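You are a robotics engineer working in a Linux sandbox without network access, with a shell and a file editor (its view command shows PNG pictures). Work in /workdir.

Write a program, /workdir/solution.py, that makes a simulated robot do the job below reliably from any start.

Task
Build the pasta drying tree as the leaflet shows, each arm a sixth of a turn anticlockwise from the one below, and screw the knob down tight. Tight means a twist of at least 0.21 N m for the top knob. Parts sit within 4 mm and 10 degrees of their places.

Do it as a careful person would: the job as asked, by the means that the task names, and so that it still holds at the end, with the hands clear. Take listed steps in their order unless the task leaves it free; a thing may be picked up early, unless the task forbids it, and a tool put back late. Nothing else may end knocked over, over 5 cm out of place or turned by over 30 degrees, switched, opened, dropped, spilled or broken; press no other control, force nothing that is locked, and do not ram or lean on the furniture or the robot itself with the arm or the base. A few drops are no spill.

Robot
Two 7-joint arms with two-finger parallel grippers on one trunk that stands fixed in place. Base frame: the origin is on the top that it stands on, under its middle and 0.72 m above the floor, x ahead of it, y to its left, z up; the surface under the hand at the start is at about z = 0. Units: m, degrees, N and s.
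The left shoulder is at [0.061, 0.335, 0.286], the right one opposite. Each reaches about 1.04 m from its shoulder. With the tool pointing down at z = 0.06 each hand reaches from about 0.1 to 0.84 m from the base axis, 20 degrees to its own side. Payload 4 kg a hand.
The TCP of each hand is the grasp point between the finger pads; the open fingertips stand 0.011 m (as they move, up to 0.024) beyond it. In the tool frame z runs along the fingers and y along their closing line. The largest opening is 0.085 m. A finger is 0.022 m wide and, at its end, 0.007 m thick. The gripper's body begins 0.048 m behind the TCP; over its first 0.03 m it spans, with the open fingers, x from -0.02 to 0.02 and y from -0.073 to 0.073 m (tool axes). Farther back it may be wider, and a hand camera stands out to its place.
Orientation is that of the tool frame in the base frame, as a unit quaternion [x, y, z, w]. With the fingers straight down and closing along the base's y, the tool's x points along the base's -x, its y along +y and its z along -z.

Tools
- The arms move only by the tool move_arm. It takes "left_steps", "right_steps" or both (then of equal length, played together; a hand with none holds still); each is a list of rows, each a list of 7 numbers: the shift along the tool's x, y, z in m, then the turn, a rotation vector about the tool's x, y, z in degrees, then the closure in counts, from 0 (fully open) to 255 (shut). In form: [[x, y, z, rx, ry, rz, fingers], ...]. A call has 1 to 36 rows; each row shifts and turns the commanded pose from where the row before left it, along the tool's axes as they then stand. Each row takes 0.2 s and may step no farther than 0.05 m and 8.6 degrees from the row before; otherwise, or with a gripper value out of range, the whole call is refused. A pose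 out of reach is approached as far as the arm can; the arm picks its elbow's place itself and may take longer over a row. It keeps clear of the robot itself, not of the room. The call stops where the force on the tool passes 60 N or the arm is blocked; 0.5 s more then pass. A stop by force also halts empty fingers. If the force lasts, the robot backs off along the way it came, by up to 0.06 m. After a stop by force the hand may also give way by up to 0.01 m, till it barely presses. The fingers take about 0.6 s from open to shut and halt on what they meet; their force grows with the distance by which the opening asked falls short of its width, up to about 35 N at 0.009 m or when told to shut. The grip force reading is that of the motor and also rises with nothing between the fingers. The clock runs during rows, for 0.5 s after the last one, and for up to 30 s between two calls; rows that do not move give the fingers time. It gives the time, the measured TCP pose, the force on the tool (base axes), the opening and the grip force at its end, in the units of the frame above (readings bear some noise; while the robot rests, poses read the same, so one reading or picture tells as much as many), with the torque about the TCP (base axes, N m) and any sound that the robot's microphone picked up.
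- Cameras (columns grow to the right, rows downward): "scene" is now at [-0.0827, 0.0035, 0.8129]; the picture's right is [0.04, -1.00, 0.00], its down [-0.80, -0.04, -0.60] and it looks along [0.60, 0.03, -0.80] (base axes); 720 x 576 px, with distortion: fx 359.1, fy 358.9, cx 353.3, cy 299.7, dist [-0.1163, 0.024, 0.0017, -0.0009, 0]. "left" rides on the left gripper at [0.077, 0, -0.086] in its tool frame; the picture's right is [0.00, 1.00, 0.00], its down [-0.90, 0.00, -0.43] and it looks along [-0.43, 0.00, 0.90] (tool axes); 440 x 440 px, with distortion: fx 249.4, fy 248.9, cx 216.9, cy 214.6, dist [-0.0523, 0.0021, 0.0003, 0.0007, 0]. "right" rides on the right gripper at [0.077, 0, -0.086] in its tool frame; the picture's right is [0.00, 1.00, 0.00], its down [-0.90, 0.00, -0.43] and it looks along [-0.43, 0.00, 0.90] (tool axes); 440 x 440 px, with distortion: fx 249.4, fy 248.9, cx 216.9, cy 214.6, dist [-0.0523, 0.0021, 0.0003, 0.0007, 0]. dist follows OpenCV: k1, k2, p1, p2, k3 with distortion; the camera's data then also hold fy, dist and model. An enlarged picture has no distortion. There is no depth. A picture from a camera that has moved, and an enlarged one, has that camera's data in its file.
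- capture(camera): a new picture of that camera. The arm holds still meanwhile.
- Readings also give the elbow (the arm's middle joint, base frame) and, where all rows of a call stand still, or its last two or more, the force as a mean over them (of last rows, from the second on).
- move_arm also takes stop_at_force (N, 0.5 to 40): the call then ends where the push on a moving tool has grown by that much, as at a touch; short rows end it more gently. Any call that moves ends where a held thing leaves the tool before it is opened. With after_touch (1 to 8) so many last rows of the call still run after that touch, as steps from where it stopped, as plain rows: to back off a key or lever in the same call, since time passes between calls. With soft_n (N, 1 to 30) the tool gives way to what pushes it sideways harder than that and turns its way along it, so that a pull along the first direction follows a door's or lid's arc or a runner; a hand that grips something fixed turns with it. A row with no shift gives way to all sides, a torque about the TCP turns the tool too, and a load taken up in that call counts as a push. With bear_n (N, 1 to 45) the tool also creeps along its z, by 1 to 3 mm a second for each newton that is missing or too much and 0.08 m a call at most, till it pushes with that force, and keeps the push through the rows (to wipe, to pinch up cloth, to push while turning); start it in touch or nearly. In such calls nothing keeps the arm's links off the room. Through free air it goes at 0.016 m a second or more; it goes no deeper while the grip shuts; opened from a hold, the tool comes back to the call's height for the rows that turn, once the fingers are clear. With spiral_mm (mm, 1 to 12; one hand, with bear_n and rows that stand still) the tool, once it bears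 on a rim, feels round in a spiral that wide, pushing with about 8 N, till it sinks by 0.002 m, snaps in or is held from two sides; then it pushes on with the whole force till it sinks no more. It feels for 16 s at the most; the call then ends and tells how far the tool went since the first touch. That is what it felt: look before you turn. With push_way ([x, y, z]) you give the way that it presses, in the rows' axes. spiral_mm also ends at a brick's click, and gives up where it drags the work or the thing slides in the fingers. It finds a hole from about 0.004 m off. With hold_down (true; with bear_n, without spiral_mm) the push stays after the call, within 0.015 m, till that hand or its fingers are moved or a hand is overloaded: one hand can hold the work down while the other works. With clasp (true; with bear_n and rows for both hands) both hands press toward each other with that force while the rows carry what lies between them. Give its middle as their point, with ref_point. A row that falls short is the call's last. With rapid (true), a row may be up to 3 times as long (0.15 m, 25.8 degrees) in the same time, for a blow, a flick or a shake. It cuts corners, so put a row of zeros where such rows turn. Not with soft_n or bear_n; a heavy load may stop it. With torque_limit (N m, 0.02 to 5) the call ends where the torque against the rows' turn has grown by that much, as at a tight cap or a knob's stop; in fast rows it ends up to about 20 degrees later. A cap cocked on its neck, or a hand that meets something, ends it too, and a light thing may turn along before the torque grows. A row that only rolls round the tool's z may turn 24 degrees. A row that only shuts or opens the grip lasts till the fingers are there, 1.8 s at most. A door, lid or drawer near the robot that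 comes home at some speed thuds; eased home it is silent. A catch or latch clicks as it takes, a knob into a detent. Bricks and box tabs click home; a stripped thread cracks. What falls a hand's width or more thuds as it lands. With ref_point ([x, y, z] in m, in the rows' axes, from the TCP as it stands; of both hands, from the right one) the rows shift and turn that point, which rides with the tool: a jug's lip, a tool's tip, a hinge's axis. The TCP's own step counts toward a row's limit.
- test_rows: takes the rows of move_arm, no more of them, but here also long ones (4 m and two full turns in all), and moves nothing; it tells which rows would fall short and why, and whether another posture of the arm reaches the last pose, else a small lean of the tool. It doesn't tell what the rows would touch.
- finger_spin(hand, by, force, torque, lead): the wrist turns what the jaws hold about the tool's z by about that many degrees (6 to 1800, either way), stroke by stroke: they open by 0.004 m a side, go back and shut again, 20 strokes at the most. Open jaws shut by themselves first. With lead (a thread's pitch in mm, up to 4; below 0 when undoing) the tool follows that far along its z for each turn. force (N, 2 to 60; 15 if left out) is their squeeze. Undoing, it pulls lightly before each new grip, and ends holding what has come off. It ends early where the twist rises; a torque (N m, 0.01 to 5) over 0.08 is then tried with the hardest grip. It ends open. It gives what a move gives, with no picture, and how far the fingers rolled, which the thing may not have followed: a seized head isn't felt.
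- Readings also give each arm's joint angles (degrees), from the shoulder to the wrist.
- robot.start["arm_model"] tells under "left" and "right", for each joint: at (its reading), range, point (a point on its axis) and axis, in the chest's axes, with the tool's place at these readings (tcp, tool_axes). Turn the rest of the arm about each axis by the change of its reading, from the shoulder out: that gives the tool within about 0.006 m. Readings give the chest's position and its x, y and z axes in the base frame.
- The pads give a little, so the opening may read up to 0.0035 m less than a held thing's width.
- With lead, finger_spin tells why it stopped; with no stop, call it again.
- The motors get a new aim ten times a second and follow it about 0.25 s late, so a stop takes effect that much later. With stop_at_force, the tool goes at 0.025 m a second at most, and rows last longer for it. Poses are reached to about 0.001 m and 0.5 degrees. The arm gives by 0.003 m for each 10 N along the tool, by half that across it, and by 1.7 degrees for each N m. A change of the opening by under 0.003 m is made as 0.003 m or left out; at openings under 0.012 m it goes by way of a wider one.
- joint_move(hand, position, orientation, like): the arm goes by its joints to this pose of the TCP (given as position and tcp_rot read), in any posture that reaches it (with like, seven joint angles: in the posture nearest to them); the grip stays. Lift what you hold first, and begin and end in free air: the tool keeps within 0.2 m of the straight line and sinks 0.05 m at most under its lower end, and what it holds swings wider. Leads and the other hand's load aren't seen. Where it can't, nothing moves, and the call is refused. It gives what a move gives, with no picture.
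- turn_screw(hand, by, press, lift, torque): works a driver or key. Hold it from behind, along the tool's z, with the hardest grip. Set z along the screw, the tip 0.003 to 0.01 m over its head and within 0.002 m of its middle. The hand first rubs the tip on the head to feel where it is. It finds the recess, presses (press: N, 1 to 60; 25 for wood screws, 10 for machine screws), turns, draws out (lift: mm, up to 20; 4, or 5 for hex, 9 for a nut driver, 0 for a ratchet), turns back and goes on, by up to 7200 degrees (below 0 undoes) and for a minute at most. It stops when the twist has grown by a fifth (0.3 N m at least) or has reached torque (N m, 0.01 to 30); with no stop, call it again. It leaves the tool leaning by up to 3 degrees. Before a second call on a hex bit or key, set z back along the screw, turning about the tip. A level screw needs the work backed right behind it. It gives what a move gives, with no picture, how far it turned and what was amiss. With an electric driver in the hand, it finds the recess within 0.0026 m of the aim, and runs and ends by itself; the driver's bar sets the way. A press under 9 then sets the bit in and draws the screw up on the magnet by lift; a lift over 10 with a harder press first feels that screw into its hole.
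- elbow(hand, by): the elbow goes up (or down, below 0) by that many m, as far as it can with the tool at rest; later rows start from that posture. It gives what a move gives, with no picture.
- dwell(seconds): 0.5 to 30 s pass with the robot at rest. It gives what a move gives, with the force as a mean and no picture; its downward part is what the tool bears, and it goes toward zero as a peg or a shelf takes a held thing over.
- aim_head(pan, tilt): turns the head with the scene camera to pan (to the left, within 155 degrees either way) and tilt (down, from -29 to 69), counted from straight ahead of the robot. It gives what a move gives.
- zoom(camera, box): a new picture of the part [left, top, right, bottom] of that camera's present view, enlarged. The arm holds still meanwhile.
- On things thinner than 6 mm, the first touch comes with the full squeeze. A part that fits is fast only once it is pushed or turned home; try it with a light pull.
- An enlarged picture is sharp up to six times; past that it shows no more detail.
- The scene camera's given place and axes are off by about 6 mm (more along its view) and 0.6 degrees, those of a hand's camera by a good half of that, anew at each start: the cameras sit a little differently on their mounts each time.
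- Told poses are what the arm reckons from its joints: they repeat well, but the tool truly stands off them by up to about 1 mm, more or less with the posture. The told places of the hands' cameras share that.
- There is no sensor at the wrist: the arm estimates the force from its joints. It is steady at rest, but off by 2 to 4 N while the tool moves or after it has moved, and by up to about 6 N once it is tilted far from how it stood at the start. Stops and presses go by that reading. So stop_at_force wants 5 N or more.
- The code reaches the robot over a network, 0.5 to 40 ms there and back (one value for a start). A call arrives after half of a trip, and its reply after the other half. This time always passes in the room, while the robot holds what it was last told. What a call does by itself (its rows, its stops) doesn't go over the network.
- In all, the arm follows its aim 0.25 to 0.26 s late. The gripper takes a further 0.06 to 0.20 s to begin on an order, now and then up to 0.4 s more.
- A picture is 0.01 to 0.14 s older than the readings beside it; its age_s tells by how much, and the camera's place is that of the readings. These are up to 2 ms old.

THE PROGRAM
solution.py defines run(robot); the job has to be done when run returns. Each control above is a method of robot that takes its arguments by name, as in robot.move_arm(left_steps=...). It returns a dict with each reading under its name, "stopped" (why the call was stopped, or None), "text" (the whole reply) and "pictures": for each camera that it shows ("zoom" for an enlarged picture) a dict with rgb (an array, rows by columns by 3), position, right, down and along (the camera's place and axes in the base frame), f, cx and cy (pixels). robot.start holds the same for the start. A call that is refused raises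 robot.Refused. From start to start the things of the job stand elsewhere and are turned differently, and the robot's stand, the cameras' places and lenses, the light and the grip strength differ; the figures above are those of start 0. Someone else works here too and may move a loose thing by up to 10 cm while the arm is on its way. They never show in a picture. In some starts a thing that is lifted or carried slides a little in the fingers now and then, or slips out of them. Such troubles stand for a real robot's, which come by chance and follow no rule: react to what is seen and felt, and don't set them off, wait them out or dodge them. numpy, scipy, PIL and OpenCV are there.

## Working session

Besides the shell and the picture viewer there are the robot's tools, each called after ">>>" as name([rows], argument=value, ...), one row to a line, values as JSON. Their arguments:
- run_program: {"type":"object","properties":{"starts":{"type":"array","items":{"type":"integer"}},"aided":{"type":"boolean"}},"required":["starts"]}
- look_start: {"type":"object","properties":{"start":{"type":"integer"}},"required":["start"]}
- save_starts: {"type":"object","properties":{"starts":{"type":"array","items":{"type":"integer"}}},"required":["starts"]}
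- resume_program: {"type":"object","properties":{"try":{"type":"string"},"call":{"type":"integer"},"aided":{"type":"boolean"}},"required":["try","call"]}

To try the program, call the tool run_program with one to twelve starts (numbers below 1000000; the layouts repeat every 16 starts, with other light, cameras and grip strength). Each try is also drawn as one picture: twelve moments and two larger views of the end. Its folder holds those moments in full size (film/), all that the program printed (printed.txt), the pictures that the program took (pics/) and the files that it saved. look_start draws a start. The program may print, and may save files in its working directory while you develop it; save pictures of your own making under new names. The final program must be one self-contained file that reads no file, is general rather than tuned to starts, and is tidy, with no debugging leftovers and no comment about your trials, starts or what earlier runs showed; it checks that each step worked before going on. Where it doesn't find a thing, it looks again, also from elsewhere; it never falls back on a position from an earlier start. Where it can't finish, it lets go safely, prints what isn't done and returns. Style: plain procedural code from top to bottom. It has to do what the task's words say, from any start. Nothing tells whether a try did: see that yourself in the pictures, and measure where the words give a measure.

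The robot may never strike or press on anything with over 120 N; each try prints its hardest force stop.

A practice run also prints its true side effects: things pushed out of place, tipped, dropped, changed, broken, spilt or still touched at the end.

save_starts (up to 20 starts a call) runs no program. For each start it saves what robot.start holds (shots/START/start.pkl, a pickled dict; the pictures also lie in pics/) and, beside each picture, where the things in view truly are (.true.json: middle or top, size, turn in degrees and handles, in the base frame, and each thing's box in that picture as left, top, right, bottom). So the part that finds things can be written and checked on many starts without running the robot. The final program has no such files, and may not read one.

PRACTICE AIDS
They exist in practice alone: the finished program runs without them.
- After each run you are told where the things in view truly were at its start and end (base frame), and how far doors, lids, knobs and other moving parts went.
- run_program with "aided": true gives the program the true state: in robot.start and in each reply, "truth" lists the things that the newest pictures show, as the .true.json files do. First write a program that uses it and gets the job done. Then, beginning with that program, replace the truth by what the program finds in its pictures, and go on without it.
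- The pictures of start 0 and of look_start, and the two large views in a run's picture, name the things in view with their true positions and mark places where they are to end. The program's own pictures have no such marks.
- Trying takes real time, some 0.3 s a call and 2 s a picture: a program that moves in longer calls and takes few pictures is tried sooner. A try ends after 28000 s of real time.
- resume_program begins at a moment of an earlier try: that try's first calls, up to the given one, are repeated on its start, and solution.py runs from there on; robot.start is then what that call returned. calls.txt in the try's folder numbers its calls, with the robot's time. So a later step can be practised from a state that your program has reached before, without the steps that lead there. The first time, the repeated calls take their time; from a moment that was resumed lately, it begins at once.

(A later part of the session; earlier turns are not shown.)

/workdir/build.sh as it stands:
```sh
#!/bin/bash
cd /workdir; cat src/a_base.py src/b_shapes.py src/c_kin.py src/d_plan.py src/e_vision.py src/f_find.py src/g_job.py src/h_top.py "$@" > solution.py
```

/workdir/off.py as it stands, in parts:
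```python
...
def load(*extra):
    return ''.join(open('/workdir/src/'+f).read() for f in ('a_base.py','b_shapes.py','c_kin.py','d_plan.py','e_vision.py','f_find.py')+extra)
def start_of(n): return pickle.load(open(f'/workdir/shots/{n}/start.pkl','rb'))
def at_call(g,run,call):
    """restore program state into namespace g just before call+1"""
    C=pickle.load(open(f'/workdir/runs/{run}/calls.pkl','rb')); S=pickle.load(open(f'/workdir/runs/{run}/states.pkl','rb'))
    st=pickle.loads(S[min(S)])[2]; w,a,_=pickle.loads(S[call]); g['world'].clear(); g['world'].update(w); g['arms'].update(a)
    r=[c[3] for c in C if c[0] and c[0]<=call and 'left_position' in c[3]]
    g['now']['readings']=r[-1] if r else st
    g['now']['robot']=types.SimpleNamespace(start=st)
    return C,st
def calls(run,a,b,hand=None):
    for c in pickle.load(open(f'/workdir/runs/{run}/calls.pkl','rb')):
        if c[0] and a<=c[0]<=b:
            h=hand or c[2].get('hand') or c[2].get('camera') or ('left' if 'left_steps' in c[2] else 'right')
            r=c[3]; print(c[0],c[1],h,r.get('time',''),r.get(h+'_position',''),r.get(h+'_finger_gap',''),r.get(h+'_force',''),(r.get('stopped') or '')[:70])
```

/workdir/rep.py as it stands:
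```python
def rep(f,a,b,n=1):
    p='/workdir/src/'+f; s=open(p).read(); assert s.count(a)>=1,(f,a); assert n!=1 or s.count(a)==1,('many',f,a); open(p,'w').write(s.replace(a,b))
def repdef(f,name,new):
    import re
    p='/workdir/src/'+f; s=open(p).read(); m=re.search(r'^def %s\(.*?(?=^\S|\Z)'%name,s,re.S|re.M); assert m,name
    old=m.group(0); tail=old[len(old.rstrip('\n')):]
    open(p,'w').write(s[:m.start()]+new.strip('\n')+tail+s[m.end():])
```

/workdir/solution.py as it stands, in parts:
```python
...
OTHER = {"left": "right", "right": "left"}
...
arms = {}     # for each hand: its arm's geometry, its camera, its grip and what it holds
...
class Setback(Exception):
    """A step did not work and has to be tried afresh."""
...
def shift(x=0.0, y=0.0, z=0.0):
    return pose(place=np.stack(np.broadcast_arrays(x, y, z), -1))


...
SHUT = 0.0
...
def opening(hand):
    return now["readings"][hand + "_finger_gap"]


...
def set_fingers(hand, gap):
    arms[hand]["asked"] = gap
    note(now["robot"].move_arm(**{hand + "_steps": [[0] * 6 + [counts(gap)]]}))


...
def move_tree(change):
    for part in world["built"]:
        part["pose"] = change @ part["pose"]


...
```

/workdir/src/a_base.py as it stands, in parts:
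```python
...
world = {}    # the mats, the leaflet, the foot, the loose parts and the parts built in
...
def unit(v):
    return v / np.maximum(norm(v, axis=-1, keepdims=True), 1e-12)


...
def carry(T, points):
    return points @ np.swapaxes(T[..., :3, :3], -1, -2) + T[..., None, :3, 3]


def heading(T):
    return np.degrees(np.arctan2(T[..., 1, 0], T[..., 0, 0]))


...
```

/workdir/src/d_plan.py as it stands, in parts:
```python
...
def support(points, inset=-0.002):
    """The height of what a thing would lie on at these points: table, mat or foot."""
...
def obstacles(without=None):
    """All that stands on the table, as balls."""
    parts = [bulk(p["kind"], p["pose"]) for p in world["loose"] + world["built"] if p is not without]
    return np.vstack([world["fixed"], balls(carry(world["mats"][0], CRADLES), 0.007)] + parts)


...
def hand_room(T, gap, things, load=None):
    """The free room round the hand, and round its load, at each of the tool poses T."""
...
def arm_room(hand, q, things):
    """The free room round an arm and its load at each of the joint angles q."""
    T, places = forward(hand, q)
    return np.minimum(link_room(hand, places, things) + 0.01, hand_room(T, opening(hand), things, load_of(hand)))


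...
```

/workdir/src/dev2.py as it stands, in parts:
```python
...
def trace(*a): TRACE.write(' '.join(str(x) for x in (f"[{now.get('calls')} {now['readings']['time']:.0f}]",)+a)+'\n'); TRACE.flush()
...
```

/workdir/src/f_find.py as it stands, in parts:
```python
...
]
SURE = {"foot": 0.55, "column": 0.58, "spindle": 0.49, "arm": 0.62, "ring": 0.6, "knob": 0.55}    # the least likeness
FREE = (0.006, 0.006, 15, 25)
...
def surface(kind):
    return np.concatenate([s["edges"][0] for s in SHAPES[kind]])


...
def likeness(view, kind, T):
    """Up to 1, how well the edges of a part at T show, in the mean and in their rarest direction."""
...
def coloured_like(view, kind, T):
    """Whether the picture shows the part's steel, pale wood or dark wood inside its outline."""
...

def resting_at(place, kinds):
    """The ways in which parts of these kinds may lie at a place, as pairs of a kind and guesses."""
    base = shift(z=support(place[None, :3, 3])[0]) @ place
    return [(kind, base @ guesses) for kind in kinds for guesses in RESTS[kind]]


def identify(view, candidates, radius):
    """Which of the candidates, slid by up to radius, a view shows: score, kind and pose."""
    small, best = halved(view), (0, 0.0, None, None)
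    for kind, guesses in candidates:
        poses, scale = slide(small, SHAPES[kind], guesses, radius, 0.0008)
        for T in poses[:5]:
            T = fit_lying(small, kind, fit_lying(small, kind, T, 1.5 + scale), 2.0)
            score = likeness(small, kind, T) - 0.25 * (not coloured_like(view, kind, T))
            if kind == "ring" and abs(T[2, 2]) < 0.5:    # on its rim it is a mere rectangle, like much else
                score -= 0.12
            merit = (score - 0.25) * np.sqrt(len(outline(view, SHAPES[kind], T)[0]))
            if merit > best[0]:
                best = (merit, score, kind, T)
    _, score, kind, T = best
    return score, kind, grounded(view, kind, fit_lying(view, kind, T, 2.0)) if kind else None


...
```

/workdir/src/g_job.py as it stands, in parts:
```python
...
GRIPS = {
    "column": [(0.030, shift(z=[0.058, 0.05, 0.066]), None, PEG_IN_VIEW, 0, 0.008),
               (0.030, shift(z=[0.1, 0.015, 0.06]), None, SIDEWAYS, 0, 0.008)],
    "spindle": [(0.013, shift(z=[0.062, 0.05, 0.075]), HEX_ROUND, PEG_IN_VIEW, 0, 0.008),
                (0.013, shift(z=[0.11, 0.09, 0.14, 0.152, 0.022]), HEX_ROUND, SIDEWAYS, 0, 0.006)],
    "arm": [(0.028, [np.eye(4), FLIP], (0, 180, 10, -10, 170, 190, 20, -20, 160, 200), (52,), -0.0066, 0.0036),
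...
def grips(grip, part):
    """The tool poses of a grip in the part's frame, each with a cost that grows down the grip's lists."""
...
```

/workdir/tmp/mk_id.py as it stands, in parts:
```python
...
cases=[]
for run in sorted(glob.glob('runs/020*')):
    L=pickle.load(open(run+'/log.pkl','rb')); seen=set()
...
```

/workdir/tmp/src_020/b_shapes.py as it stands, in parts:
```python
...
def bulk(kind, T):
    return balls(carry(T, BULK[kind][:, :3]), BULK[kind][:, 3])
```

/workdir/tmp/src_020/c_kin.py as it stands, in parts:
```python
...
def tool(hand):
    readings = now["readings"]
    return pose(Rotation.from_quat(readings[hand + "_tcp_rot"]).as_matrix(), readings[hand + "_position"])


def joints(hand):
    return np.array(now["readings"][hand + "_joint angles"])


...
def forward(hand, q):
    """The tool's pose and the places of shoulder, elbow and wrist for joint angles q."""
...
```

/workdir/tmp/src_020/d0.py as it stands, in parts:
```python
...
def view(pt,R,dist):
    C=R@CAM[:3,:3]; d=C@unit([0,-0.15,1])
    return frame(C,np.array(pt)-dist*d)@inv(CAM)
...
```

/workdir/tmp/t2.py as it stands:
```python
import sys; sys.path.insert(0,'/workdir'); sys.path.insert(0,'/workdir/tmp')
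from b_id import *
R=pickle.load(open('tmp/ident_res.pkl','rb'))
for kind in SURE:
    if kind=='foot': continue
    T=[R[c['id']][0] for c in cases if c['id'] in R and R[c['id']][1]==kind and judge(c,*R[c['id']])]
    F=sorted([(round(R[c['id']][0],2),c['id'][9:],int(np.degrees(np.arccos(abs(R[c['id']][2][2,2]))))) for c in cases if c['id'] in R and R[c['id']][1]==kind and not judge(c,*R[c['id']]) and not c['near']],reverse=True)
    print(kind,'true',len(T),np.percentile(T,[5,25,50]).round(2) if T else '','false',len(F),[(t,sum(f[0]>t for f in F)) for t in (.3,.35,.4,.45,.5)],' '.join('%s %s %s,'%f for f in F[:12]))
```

```bash
cd /workdir && awk '/^\[433 634\] add_next/,/=== 12/' runs/022_start35/trace.txt | grep -v 'None' | cut -c1-120 | head -60; echo; awk '/^\[232 312\]/,/close_on/' runs/022_start42/trace.txt | grep -v None | cut -c1-120 | head -30; grep -A3 -B8 '^\[292 412\] hand' runs/022_start35/trace.txt | cut -c1-140
```

```text
[433 634] add_next_part === 11 arm cpu 99
[433 634] !! pick no ring is within reach
[436 640] hover right [-0.07 -0.46  0.  ]
[440 645] hover right [ 0.24 -0.47  0.  ]
[449 664] hover right [ 0.12 -0.23  0.  ]
[453 667] hover right [ 0.36 -0.23  0.  ]
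[455 667] identify #140 0.53 ring [ 380.4 -480.3   14.3] lean 59.1 head -1.7
[456 667] identify #141 0.31 ring [ 159.5 -192.7   12.4] lean 30.7 head 86.6
[458 672] hover right [ 0.38 -0.48  0.  ]
[460 672] identify #143 0.29 ring [ 160.4 -204.4   13.7] lean 44.3 head 52.6
[461 672] identify #144 0.26 knob [ 271.8 -523.3   12.2] lean 78.7 head 168.8
[464 678] hover right [ 0.52 -0.27  0.  ]
[466 678] identify #147 0.38 ring [ 189.6 -194.6   13.9] lean 46.6 head -61.2
[467 678] identify #148 0.29 knob [ 374.1 -488.9   12.1] lean 75.8 head 91.3
[470 684] hover right [0.44 0.01 0.  ]
[472 684] identify #151 0.26 knob [506.8  97.4   4.4] lean 20.9 head -77.1
[474 690] hover right [0.08 0.05 0.  ]
[478 696] hover right [ 0.68 -0.47  0.  ]
[481 696] identify #155 0.26 knob [ 404.3 -494.5    5. ] lean 23.7 head 151.2
[483 700] hover right [ 0.68 -0.31  0.  ]
[485 700] identify #157 0.34 ring [ 501.7 -480.7   13.8] lean 46.2 head 13.4
[486 700] identify #158 0.42 knob [ 482.9 -487.6   12.1] lean 75.9 head -102.5
[487 700] identify #159 0.32 knob [ 458.5 -494.6   12.3] lean 80.5 head -102.8
[488 700] identify #160 0.34 ring [ 502.  -481.1   13.8] lean 46.2 head 0.2
[490 706] hover right [ 0.68 -0.15  0.  ]
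[494 713] hover left [0.4  0.21 0.  ]
[496 713] identify #163 0.28 knob [403.1 -68.7  12.9] lean 82.9 head 97.9
[500 720] hover left [0.64 0.09 0.  ]
[504 725] hover left [0.16 0.33 0.  ]
[507 729] hover left [0.4  0.37 0.  ]
[509 729] identify #168 0.53 ring [679.2 432.6  11.5] lean 23.9 head 81.3
[512 734] hover left [0.68 0.43 0.  ]
[514 734] identify #171 0.63 ring [679.5 433.5  11.5] lean 23.9 head 70.1
[514 734] survey done
[518 743] identify #172 0.63 ring [682.2 433.7  11.4] lean 24.0 head 75.1
[523 749] close_on left ring grip 0 gap 0.0231 toolz [ 0.46 -0.09 -0.88] F [-0.2, -0.4, 1.5]
[525 750] check_load #173 left 0.59 [-0.4 12.2 18.4] lean 128.4 head -87.1
[528 754] check_load #174 left 0.52 [-1.4 12.4 18.5] lean 127.2 head -77.9
[528 754] sight_seat #174 ring tip 0.56 moved [1.6 2.1 0. ] lean 0.0 head -0.0 aim 0.0
[532 760] lower left rest 0.6 gap 0.0231 F [0.4, 0.8, 7.0] 
[535 762] look_on_tree #175 ring 0.73 [0.5 0.7 1.9] lean 3.9 head -0.3
[535 762] add_next_part === 12 ring cpu 126

[232 312] hover left [0.73 0.16 0.  ]
[236 316] hover right [0.38 0.31 0.  ]
[238 316] identify #95 0.59 ring [670.9 485.   12.9] lean 35.4 head 86.6
[239 316] identify #96 0.45 ring [393.2 300.6  12.9] lean 86.7 head 92.7
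[240 316] identify #97 0.35 knob [424.5 294.3  14.6] lean 86.8 head -88.6
[243 323] hover right [ 0.38 -0.09  0.  ]
[245 323] identify #100 0.43 ring [ 268.  -454.9   13.7] lean 43.8 head 11.5
[248 329] hover right [ 0.27 -0.45  0.  ]
[252 336] hover right [ 0.58 -0.05  0.  ]
[254 336] identify #103 0.39 ring [ 275.6 -460.1   13.5] lean 41.8 head 0.0
[255 336] identify #104 0.28 knob [492.6 -25.2  22. ] lean 85.9 head -1.7
[256 336] identify #105 0.52 ring [ 344.5 -433.6   13.7] lean 44.6 head -57.7
[257 336] identify #106 0.28 knob [ 738.7 -216.8    4.4] lean 20.7 head 179.8
[258 336] identify #107 0.39 ring [ 492.  -459.4   13.6] lean 42.1 head 5.6
[261 345] hover right [ 0.34 -0.43  0.  ]
[263 345] identify #109 0.33 ring [ 182.8 -190.4   14.2] lean 55.1 head 176.7
[268 358] hover left [0.34 0.47 0.  ]
[270 358] identify #111 0.28 ring [392.1 310.8  19.2] lean 22.2 head 143.4
[271 358] identify #112 0.44 ring [-42.4 361.8  13.5] lean 41.9 head -79.8
[272 358] identify #113 0.42 knob [370.  583.9   4. ] lean 18.6 head 45.4
[275 366] hover left [0.62 0.43 0.  ]
[277 366] identify #116 0.53 ring [393.  298.9  12.5] lean 90.0 head 93.8
[278 366] identify #117 0.33 ring [733.7 176.9  13.2] lean 83.5 head 92.6
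[281 373] hover left [0.5  0.67 0.  ]
[283 373] identify #120 0.70 ring [367.6 410.1   7. ] lean 0.0 head 5.9
[284 373] identify #121 0.26 knob [210.5 276.4  12.1] lean 76.8 head 122.8
[288 380] hover left [0.7  0.59 0.  ]
[292 384] hover right [ 0.58 -0.33  0.  ]
[294 384] identify #127 0.26 ring [ 220.  -191.5   13.7] lean 44.0 head -93.4
[296 389] hover left [0.1  0.39 0.  ]
[264 366] lower left rest -0.3 gap 0.0248 F [0.2, 0.1, 7.0] 
[267 368] look_on_tree #107 ring 0.73 [ 1.  -0.8  1.6] lean 5.3 head -1.2
[267 368] add_next_part === 6 ring cpu 81
[270 372] identify #108 0.72 arm [ 675.  -207.9    7. ] lean 0.1 head -90.1
[274 377] close_on right arm grip 2 gap 0.0279 toolz [-0.  0. -1.] F [0.6, 1.5, 0.5]
[286 406] check_load #109 right 0.71 [-0.4 -1.2 25.2] lean 179.3 head 180.0
[289 409] close_on left arm grip 1 gap 0.0100 toolz [-0.05 -0.03 -1.  ] F [1.9, 1.2, 1.4]
[292 412] check_load #110 left 0.55 [142.4   8.9  12.7] lean 147.8 head -0.0
[292 412] hand_over done
[301 433] check_load #111 left 0.60 [118.2  10.2  18.7] lean 146.3 head 8.2
[301 433] !! hand_over the arm has shifted in the fingers
[302 434] survey done
```

```bash
cd /workdir && grep -n 'ring \[ *-' runs/022_start35/trace.txt | head -3; python3 - <<'E'
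from off import *
exec(load('g_job.py','h_top.py'))
np.set_printoptions(precision=3,suppress=True,linewidth=200)
calls('022_start35',236,244)
at_call(globals(),'022_start35',240); T=tool('left'); print(T[:3])
p=min(world['loose'],key=lambda p:norm(p['pose'][:3,3]-T[:3,3])); print(p['pose'][:3], (inv(T)@p['pose'])[:3], world['mats'][0][:3,3],heading(world['mats'][0]))
E
grep -m30 identify runs/022_start35/trace.txt | grep ring | cut -c1-100
```

```text
66:[116 127] identify #74 0.59 ring [ -65.7 -458.2   14.2] lean 125.2 head 91.9
236 move_arm left 317.2 [0.3978, 0.2105, 0.2601] 0.0416 [1.2, -0.1, -0.4] 
237 joint_move left 321.7 [0.6405, 0.3738, 0.1091] 0.0416 [0.8, 0.0, 1.7] 
238 zoom left     
239 move_arm left 323.0 [0.6595, 0.3814, 0.0583] 0.0416 [0.8, -0.5, 0.9] 
240 move_arm left 324.5 [0.6667, 0.3855, 0.0341] 0.0416 [0.9, -1.4, 1.0] 
241 move_arm left 325.6 [0.6666, 0.3855, 0.0346] 0.0 [0.6, -1.1, 0.8] 
242 move_arm left 326.7 [0.6666, 0.3855, 0.0346] 0.0416 [0.6, -1.1, 0.8] 
243 move_arm left 327.8 [0.6401, 0.3732, 0.1089] 0.0416 [2.0, -0.5, 0.8] 
244 move_arm left 329.0 [0.64, 0.3733, 0.1089] 0.0852 [2.1, -0.4, 0.8] 
[[ 0.944  0.036  0.328  0.667]
 [-0.013 -0.989  0.146  0.386]
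 [ 0.329 -0.142 -0.934  0.034]]
[[ 0.36  -0.757  0.545  0.668]
 [ 0.924  0.369 -0.098  0.389]
 [-0.127  0.539  0.833  0.013]] [[ 0.287 -0.542  0.79  -0.006]
 [-0.883 -0.469 -0.001 -0.   ]
 [ 0.371 -0.698 -0.613  0.021]] [0.527 0.439 0.   ] -10.379070655534637
[19 6] identify #14 0.83 ring [626.4 329.1  15. ] lean 0.0 head -97.9
[20 6] identify #15 0.85 ring [562.1 511.9  15. ] lean 0.0 head -22.5
[21 6] identify #16 0.53 ring [679.2 432.7  11.5] lean 24.1 head 85.2
[22 6] identify #17 0.64 ring [666.4 388.3  12.7] lean 34.0 head 66.1
[23 6] identify #18 0.81 ring [491.4 470.7  15. ] lean 0.0 head -95.0
[37 25] identify #30 0.33 ring [ 440.6 -496.3   13.5] lean 41.5 head 1.4
[38 25] identify #31 0.33 ring [ 399.5 -489.2   13.1] lean 95.3 head 86.6
[39 25] identify #32 0.36 ring [ 670.4 -358.    12.7] lean 33.5 head -145.2
[40 25] identify #33 0.38 ring [ 674.3 -210.1    7. ] lean 0.0 head -174.1
[44 44] identify #35 0.54 ring [667.9 390.9  12.8] lean 33.9 head 83.2
[48 48] identify #37 0.42 ring [677.8 431.6  12.4] lean 30.6 head 84.7
[54 55] identify #41 0.31 ring [ 658.4 -345.3   20. ] lean 35.6 head 122.4
[56 55] identify #43 0.38 ring [ 670.7 -208.3   12.9] lean 35.5 head -149.2
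```

```bash
cd /workdir && python3 - <<'E'
from rep import *
rep('f_find.py','''            score = likeness(small, kind, T) - 0.25 * (not coloured_like(view, kind, T))
            if kind == "ring" and abs(T[2, 2]) < 0.5:    # on its rim it is a mere rectangle, like much else
                score -= 0.12
''','''            score = likeness(small, kind, T) - 0.25 * (not coloured_like(view, kind, T)) - 0.15 * far_fetched(view, kind, T)
''')
rep('f_find.py','''def resting_at(''','''def far_fetched(view, kind, T):
    """Whether a ring or knob would lean with no edge to lean on, or a ring show as a mere rectangle."""
    if kind == "ring" and abs(T[:3, 2] @ unit((T - view["pose"])[:3, 3])) < 0.25:
        return True
    on_edge = np.ptp(support(carry(T, surface(kind)))) > 0
    return kind in ("ring", "knob") and 0.3 < abs(T[2, 2]) < (0.75 if on_edge else 0.98)


def resting_at(''')
rep('f_find.py','"ring": 0.6,','"ring": 0.52,')
E
python3 tmp/b_id.py ring | grep -v 'ring 90'; python3 tmp/t2.py | tail -2 | sed 's/np.int64//g'
```

```text
miss 020_start50:82 ring 0.33 wrong knob 82 [-11.  10.  15.]
miss 020_start50:97 knob 0.37 right knob 82 [-13.   4.  15.]
miss 020_start50:105 knob 0.50 right knob 82 [-14. -11.  15.]
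miss 020_start50:106 knob 0.50 right knob 82 [-12.   9.  15.]
miss 020_start50:111 ring 0.50 wrong knob 82 [-14. -14.  15.]
miss 020_start50:113 knob 0.51 right knob 82 [-11.  16.  15.]
miss 020_start50:144 knob 0.48 right knob 82 [-17.   5.  15.]
miss 020_start50:147 knob 0.38 right knob 82 [-13.   7.  15.]
miss 020_start50:182 knob 0.44 right knob 82 [-10.  10.  15.]
miss 020_start50:183 knob 0.35 wrong knob 82 [20. 17. 15.]
miss 020_start50:197 knob 0.31 right knob 82 [-16.   4.  15.]
FALSE 020_start50:313 ring 0.68 []
FALSE 020_start50:314 ring 0.81 []
miss 020_start52:20 ring 0.49 right ring 27 [-3. -3. 12.]
miss 020_start52:91 knob 0.36 wrong knob 82 [18. 19. 23.]
FALSE 020_start52:294 ring 0.54 []
FALSE 020_start52:368 ring 0.52 []
FALSE 020_start52:402 ring 0.68 []
miss 020_start56:104 knob 0.42 right knob 0 [-18.   2.  19.]
miss 020_start56:125 knob 0.42 right knob 0 [ 3. 19. 19.]
miss 020_start56:513 ring 0.49 wrong ring 0 [1. 0. 7.]
111 good of 142 278 119 s
ring true 111 [0.48 0.62 0.74] false 55 [(0.3, (39)), (0.35, (21)), (0.4, (18)), (0.45, (9)), (0.5, (5))] 0.81 50:314 0, 0.68 52:402 52, 0.68 50:313 0, 0.54 52:294 49, 0.52 52:368 86, 0.49 56:192 30, 0.48 56:469 29, 0.46 56:342 22, 0.46 48:278 36, 0.45 56:341 27, 0.45 56:157 87, 0.44 56:375 88,
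knob true 21 [0.37 0.44 0.74] false 42 [(0.3, (26)), (0.35, (15)), (0.4, (4)), (0.45, (1)), (0.5, (0))] 0.47 48:86 0, 0.45 52:189 88, 0.45 48:430 88, 0.42 52:302 88, 0.4 56:473 18, 0.4 56:219 85, 0.4 56:209 79, 0.4 50:167 82, 0.39 56:398 0, 0.38 56:207 87, 0.38 50:31 78, 0.38 48:88 80,
```

```bash
cd /workdir && python3 - <<'E'
from off import *
import numpy as np
for run in sorted(glob.glob('runs/020*')):
    C=[c for c in pickle.load(open(run+'/calls.pkl','rb')) if c[0]]
    last=None; lastc=0
    for c in C:
        for t in c[3].get('truth') or []:
            if 'foot' in t['name']:
                k=(t['centre'],t['yaw'])
                if last and (np.linalg.norm(np.subtract(k[0],last[0]))>.003): 
                    print(run,lastc,c[0],last,k)
                    calls(run[5:],lastc,c[0])
                last=k; lastc=c[0]
E
grep -h 'foot' runs/0{16,17,18,19,22}*/printed.txt | head -3
```

```text
runs/020_start56 206 207 ([0.534, 0.076, 0.027], 20.0) ([0.59, 0.093, 0.027], 21.0)
206 joint_move left 202.8 [0.4197, 0.334, 0.2603] 0.0852 [0.5, -0.7, 0.2] 
207 joint_move right 206.1 [0.4958, -0.0166, 0.1075] 0.0288 [-1.0, 0.2, 0.4] 
```

```bash
cd /workdir && python3 - <<'E'
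from off import *
exec(load('g_job.py','h_top.py'))
np.set_printoptions(precision=3,suppress=True,linewidth=200)
C,st=at_call(globals(),'020_start56',206)
c=[c for c in C if c[0]==207][0]
q=np.linspace(joints('right'),c[2]['like'],12); foot=bulk('foot',world['built'][0]['pose'])
print(arm_room('right',q,np.vstack([foot,[[5,5,5,.1]]])), forward('right',q)[0][:,:3,3].T)
for k in (206,207,208):
    t=[x for x in C if x[0]==k][0][3].get('truth'); print(k,[(x['name'][-5:],x['centre']) for x in t if abs(x['centre'][1]-.05)<.2])
E
python3 - <<'E'
import pickle,glob
# when did things get moved in the unaided runs?
for r in sorted(glob.glob('/workdir/runs/019*')+glob.glob('/workdir/runs/018*')):
    L=[l.strip()[:90] for l in open(r+'/trace.txt') if 'not where it was' in l or 'lies otherwise' in l]
    print(r[-11:],L)
E
```

```text
[0.227 0.218 0.208 0.197 0.185 0.172 0.157 0.142 0.125 0.114 0.082 0.054] [[ 0.419  0.437  0.453  0.468  0.481  0.491  0.499  0.504  0.507  0.506  0.502  0.496]
 [-0.334 -0.314 -0.292 -0.267 -0.24  -0.211 -0.18  -0.148 -0.116 -0.083 -0.05  -0.017]
 [ 0.26   0.252  0.242  0.231  0.219  0.206  0.192  0.177  0.161  0.144  0.126  0.107]]
206 [(' foot', [0.534, 0.076, 0.027]), ('olumn', [0.299, 0.095, 0.015]), ('indle', [0.498, -0.043, 0.01]), (' ring', [0.43, 0.09, 0.012]), ('g arm', [0.483, 0.158, 0.011]), ('g arm', [0.454, -0.12, 0.015]), (' knob', [0.422, 0.141, 0.019])]
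207 [(' foot', [0.59, 0.093, 0.027]), ('olumn', [0.299, 0.095, 0.015]), ('indle', [0.498, -0.043, 0.01]), (' ring', [0.43, 0.09, 0.012]), ('g arm', [0.483, 0.158, 0.011]), ('g arm', [0.454, -0.12, 0.015]), (' knob', [0.422, 0.141, 0.019])]
208 [(' foot', [0.59, 0.093, 0.027]), ('olumn', [0.299, 0.095, 0.015]), ('indle', [0.498, -0.043, 0.01]), (' ring', [0.43, 0.09, 0.012]), ('g arm', [0.483, 0.158, 0.011]), ('g arm', [0.454, -0.12, 0.015]), (' knob', [0.422, 0.141, 0.019])]
018_start32 []
018_start33 ['[91 114] !! pick the arm is not where it was']
018_start38 ['[831 987] !! pick the column is not where it was']
018_start45 []
019_start34 []
019_start35 []
019_start36 []
019_start37 ['[234 352] !! pick the arm is not where it was']
019_start38 []
019_start39 []
019_start44 ['[315 470] !! pick the arm is not where it was']
019_start45 ['[262 384] !! pick the ring is not where it was']
```

```bash
cd /workdir && cat > src/dev3.py <<'E'

# ======== fault injection
import random
FAULT=dict(drops=0)
_swing=swing
def swing(hand,a,b):
    _swing(hand,a,b)
    rnd=FAULT['rnd']; load=arms[hand]['load']
    if load and not arms[OTHER[hand]]['load'] and load['kind']!='column' and FAULT['drops']<6 and rnd.random()<{'arm':.07,'ring':.1,'spindle':.15,'knob':.2}[load['kind']]:
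        FAULT['drops']+=1; trace('INJECT drop',load['kind'],(tool(hand)[:3,3]-world['middle']).round(2))
        set_fingers(hand,opening(hand)+.012); set_fingers(hand,SHUT)
        raise Setback('injected slip')
_add=add_next_part
def add_next_part():
    rnd=FAULT['rnd']; n=len(world['built'])
    if n in FAULT['moves']:
        FAULT['moves'].remove(n); a=rnd.uniform(0,6.28); d=rnd.uniform(.04,.08) if n==1 else rnd.uniform(.025,.04)
        move_tree(shift(d*np.cos(a),d*np.sin(a))); trace('INJECT tree',n,round(d*np.cos(a),3),round(d*np.sin(a),3))
    return _add()
_run3=run
def run(robot):
    rnd=FAULT['rnd']=random.Random(int(robot.start['pictures']['scene']['rgb'].sum()))
    FAULT['moves']=[1]+([rnd.choice([2,3,4,5,8,9])] if rnd.random()<.6 else [])
    _run3(robot)
E
./build.sh src/dev.py src/dev2.py src/dev3.py; python3 -c "
import ast;ast.parse(open('solution.py').read())"
```

```text
(no output)
```

>>> run_program(starts=[43,44,46,47], aided=true)

```text
start 43: the program ran to its end; ended at 2072 s after 1296 calls; force stops 0; side effects: none; picture: runs/023_start43/film.png
truly, at the start (base frame, m): pasta tree foot middle [0.492, -0.023, 0.027], turned 93.0 degrees; wooden column middle [0.468, 0.191, 0.023], turned 91.0 degrees; hex spindle middle [0.462, 0.26, 0.022], turned 91.0 degrees; drying arm middle [0.491, -0.449, 0.015], turned -177.0 degrees; spacer ring middle [0.591, 0.399, 0.015], turned 129.0 degrees; drying arm middle [0.455, -0.408, 0.015], turned 3.0 degrees; spacer ring middle [0.609, 0.351, 0.012], turned -155.0 degrees; drying arm middle [0.487, -0.363, 0.015], turned -177.0 degrees; spacer ring middle [0.577, 0.15, 0.012], turned -18.0 degrees; drying arm middle [0.45, -0.322, 0.015], turned 3.0 degrees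; spacer ring middle [0.475, 0.42, 0.013], turned -164.0 degrees; drying arm middle [0.482, -0.277, 0.015], turned -177.0 degrees; spacer ring middle [0.535, 0.407, 0.015], turned -167.0 degrees; drying arm middle [0.446, -0.236, 0.015], turned 3.0 degrees; top knob middle [0.341, 0.347, 0.027], turned 60.0 degrees; spindle board middle [0.462, 0.285, 0.012], turned 91.0 degrees
truly, at the end (base frame, m): pasta tree foot middle [0.492, -0.023, 0.027], turned 93.0 degrees; wooden column middle [0.491, -0.023, 0.098], turned 153.0 degrees; hex spindle middle [0.287, -0.072, 0.01], turned 179.0 degrees; drying arm middle [0.491, -0.449, 0.015], turned -177.0 degrees; spacer ring middle [0.591, 0.397, 0.015], turned 129.0 degrees; drying arm middle [0.455, -0.408, 0.015], turned 3.0 degrees; drying arm middle [0.487, -0.363, 0.015], turned -177.0 degrees; spacer ring middle [0.577, 0.148, 0.012], turned -18.0 degrees; drying arm middle [0.45, -0.322, 0.015], turned 3.0 degrees; spacer ring middle [0.476, 0.42, 0.012], turned -162.0 degrees; drying arm middle [0.482, -0.277, 0.015], turned -177.0 degrees; spacer ring middle [0.535, 0.405, 0.015], turned -168.0 degrees; drying arm middle [0.446, -0.236, 0.015], turned 3.0 degrees; top knob middle [0.341, 0.346, 0.027], turned 60.0 degrees; pasta tree leaflet middle [0.18, -0.004, 0.133], turned 91.0 degrees
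Setback: the seat of the column can't be made out.
Setback: injected slip.
Setback: no spindle is within reach.
Setback: no spindle is within reach.
Setback: no spindle is within reach.
Setback: no spindle is within reach.
Setback: no spindle is within reach.
Setback: no spindle is within reach.
Setback: no spindle is within reach.
Setback: no spindle is within reach.
Not done, because no spindle is within reach. Still to fit: spindle, arm, ring, arm, ring, arm, ring, arm, ring, arm, ring, arm, knob. The knob is not tight.

start 44: the program ran to its end; ended at 1145 s after 609 calls; force stops 0; side effects: none; picture: runs/023_start44/film.png
truly, at the start (base frame, m): pasta tree foot middle [0.576, 0.109, 0.027], turned -1.0 degrees; wooden column middle [0.545, 0.349, 0.023], turned 88.0 degrees; hex spindle middle [0.543, 0.418, 0.022], turned 88.0 degrees; drying arm middle [0.562, -0.298, 0.015], turned 180.0 degrees; spacer ring middle [0.681, 0.362, 0.015], turned -168.0 degrees; drying arm middle [0.528, -0.255, 0.015], turned 0.0 degrees; drying arm middle [0.562, -0.212, 0.015], turned 180.0 degrees; spacer ring middle [0.468, 0.569, 0.015], turned 95.0 degrees; drying arm middle [0.529, -0.169, 0.015], turned 0.0 degrees; spacer ring middle [0.618, 0.545, 0.015], turned 180.0 degrees; drying arm middle [0.563, -0.126, 0.015], turned 180.0 degrees; spacer ring middle [0.428, 0.475, 0.015], turned 80.0 degrees; drying arm middle [0.529, -0.083, 0.015], turned 0.0 degrees; top knob middle [0.388, 0.218, 0.015], turned -77.0 degrees; arm board middle [0.546, -0.191, 0.004], turned 90.0 degrees; pasta tree leaflet middle [0.184, 0.031, 0.133], turned 97.0 degrees
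truly, at the end (base frame, m): pasta tree foot middle [0.576, 0.109, 0.027], turned -1.0 degrees; wooden column middle [0.576, 0.109, 0.098], turned -179.0 degrees; hex spindle middle [0.576, 0.109, 0.243], turned -178.0 degrees; drying arm middle [0.536, 0.047, 0.319], turned -123.0 degrees; spacer ring middle [0.576, 0.109, 0.193], turned 146.0 degrees; drying arm middle [0.503, 0.114, 0.291], turned 176.0 degrees; spacer ring middle [0.576, 0.109, 0.249], turned 127.0 degrees; drying arm middle [0.541, 0.174, 0.263], turned 118.0 degrees; spacer ring middle [0.576, 0.109, 0.305], turned -58.0 degrees; drying arm middle [0.611, 0.173, 0.235], turned 61.0 degrees; spacer ring middle [0.576, 0.109, 0.277], turned 125.0 degrees; drying arm middle [0.649, 0.111, 0.207], turned 1.0 degrees; spacer ring middle [0.576, 0.109, 0.221], turned -18.0 degrees; drying arm middle [0.615, 0.047, 0.179], turned -58.0 degrees; top knob middle [0.576, 0.109, 0.345], turned 179.0 degrees; arm board middle [0.546, -0.191, 0.004], turned 90.0 degrees
Setback: the seat of the column can't be made out.
Setback: the seat of the spindle can't be made out.
Setback: injected slip.
Setback: injected slip.
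Setback: injected slip.
Setback: the knob has shifted in the fingers.
Setback: injected slip.
Setback: injected slip.
Setback: injected slip.
The tree is built and its knob is tight.

start 46: the program ran to its end; ended at 3566 s after 2207 calls; force stops 0; side effects: pt arm4 on the floor; picture: runs/023_start46/film.png
truly, at the start (base frame, m): pasta tree foot middle [0.59, 0.147, 0.027], turned 160.0 degrees; wooden column middle [0.53, 0.346, 0.023], turned 90.0 degrees; hex spindle middle [0.525, 0.415, 0.022], turned 90.0 degrees; drying arm middle [0.535, -0.31, 0.015], turned 175.0 degrees; spacer ring middle [0.661, 0.321, 0.015], turned 72.0 degrees; drying arm middle [0.505, -0.264, 0.015], turned -5.0 degrees; spacer ring middle [0.378, 0.387, 0.012], turned -48.0 degrees; drying arm middle [0.543, -0.225, 0.015], turned 175.0 degrees; spacer ring middle [0.61, 0.301, 0.012], turned -20.0 degrees; drying arm middle [0.514, -0.179, 0.015], turned -5.0 degrees; spacer ring middle [0.495, 0.55, 0.015], turned 10.0 degrees; drying arm middle [0.552, -0.139, 0.015], turned 175.0 degrees; spacer ring middle [0.375, 0.582, 0.007], turned -83.0 degrees; drying arm middle [0.522, -0.093, 0.015], turned -5.0 degrees; top knob middle [0.68, 0.586, 0.019], turned 2.0 degrees; spindle board middle [0.525, 0.44, 0.012], turned 90.0 degrees
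truly, at the end (base frame, m): pasta tree foot middle [0.59, 0.147, 0.027], turned 160.0 degrees; wooden column middle [0.59, 0.147, 0.098], turned -141.0 degrees; hex spindle middle [0.591, 0.147, 0.243], turned -141.0 degrees; drying arm middle [0.523, 0.173, 0.288], turned 159.0 degrees; spacer ring middle [0.59, 0.147, 0.193], turned 65.0 degrees; drying arm middle [0.579, 0.219, 0.259], turned 99.0 degrees; spacer ring middle [0.59, 0.147, 0.249], turned -162.0 degrees; drying arm middle [0.647, 0.193, 0.232], turned 39.0 degrees; spacer ring middle [0.591, 0.146, 0.221], turned 149.0 degrees; drying arm middle [0.659, 0.12, 0.204], turned -21.0 degrees; spacer ring middle [0.591, 0.147, 0.278], turned -24.0 degrees; spacer ring middle [0.591, 0.147, 0.306], turned -128.0 degrees; drying arm middle [0.603, 0.075, 0.178], turned -80.0 degrees; top knob middle [0.68, 0.586, 0.019], turned 2.0 degrees; arm board middle [0.529, -0.202, 0.004], turned 85.0 degrees
Setback: the seat of the column can't be made out.
Setback: the foot is not to be found.
Setback: the spindle lies otherwise than it seemed.
Setback: injected slip.
Setback: injected slip.
Setback: injected slip.
Setback: injected slip.
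Setback: injected slip.
Setback: injected slip.
Setback: the arm is not where it was.
Setback: the fingers did not close on the arm.
Setback: no arm is within reach.
Setback: no arm is within reach.
Setback: no arm is within reach.
Setback: no arm is within reach.
Setback: no arm is within reach.
Setback: the arm is not where it was.
Setback: no arm is within reach.
Setback: the arm is not where it was.
Setback: the arm is not where it was.
Not done, because the arm is not where it was. Still to fit: arm, knob. The knob is not tight.

start 47: the program ran to its end; ended at 159 s after 127 calls; force stops 0; side effects: none; picture: runs/023_start47/film.png
truly, at the start (base frame, m): pasta tree foot middle [0.456, 0.115, 0.027], turned 86.0 degrees; wooden column middle [0.454, 0.313, 0.023], turned 85.0 degrees; hex spindle middle [0.456, 0.382, 0.022], turned 85.0 degrees; drying arm middle [0.544, -0.388, 0.01], turned 0.0 degrees; spacer ring middle [0.578, 0.321, 0.015], turned -32.0 degrees; drying arm middle [0.495, -0.315, 0.015], turned 2.0 degrees; spacer ring middle [0.572, 0.243, 0.007], turned 31.0 degrees; drying arm middle [0.527, -0.272, 0.015], turned -178.0 degrees; spacer ring middle [0.395, 0.516, 0.015], turned 12.0 degrees; drying arm middle [0.492, -0.23, 0.015], turned 2.0 degrees; spacer ring middle [0.508, 0.483, 0.015], turned 128.0 degrees; drying arm middle [0.634, -0.096, 0.012], turned 78.0 degrees; spacer ring middle [0.559, 0.516, 0.015], turned -161.0 degrees; drying arm middle [0.49, -0.144, 0.015], turned 2.0 degrees; top knob middle [0.593, 0.416, 0.027], turned 4.0 degrees; spindle board middle [0.459, 0.407, 0.012], turned 85.0 degrees
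truly, at the end (base frame, m): pasta tree foot middle [0.456, 0.115, 0.027], turned 86.0 degrees; wooden column middle [0.456, 0.115, 0.098], turned -154.0 degrees; hex spindle middle [0.326, 0.125, 0.01], turned 170.0 degrees; drying arm middle [0.544, -0.388, 0.01], turned 0.0 degrees; spacer ring middle [0.578, 0.32, 0.015], turned -32.0 degrees; drying arm middle [0.495, -0.315, 0.015], turned 2.0 degrees; spacer ring middle [0.572, 0.243, 0.007], turned 31.0 degrees; drying arm middle [0.527, -0.272, 0.015], turned -178.0 degrees; spacer ring middle [0.395, 0.515, 0.015], turned 12.0 degrees; drying arm middle [0.492, -0.23, 0.015], turned 2.0 degrees; spacer ring middle [0.508, 0.482, 0.015], turned 128.0 degrees; drying arm middle [0.634, -0.096, 0.012], turned 78.0 degrees; spacer ring middle [0.559, 0.515, 0.015], turned -161.0 degrees; drying arm middle [0.49, -0.144, 0.015], turned 2.0 degrees; top knob middle [0.592, 0.416, 0.027], turned 4.0 degrees; pasta tree leaflet middle [0.182, 0.004, 0.133], turned 92.0 degrees
Setback: the seat of the column can't be made out.
Setback: injected slip.
Setback: no spindle is within reach.
Setback: the spindle lies otherwise than it seemed.
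Setback: no spindle is within reach.
Setback: no spindle is within reach.
Setback: no spindle is within reach.
Setback: the spindle lies otherwise than it seemed.
Setback: no spindle is within reach.
Setback: no spindle is within reach.
Not done, because no spindle is within reach. Still to fit: spindle, arm, ring, arm, ring, arm, ring, arm, ring, arm, ring, arm, knob. The knob is not tight.
```

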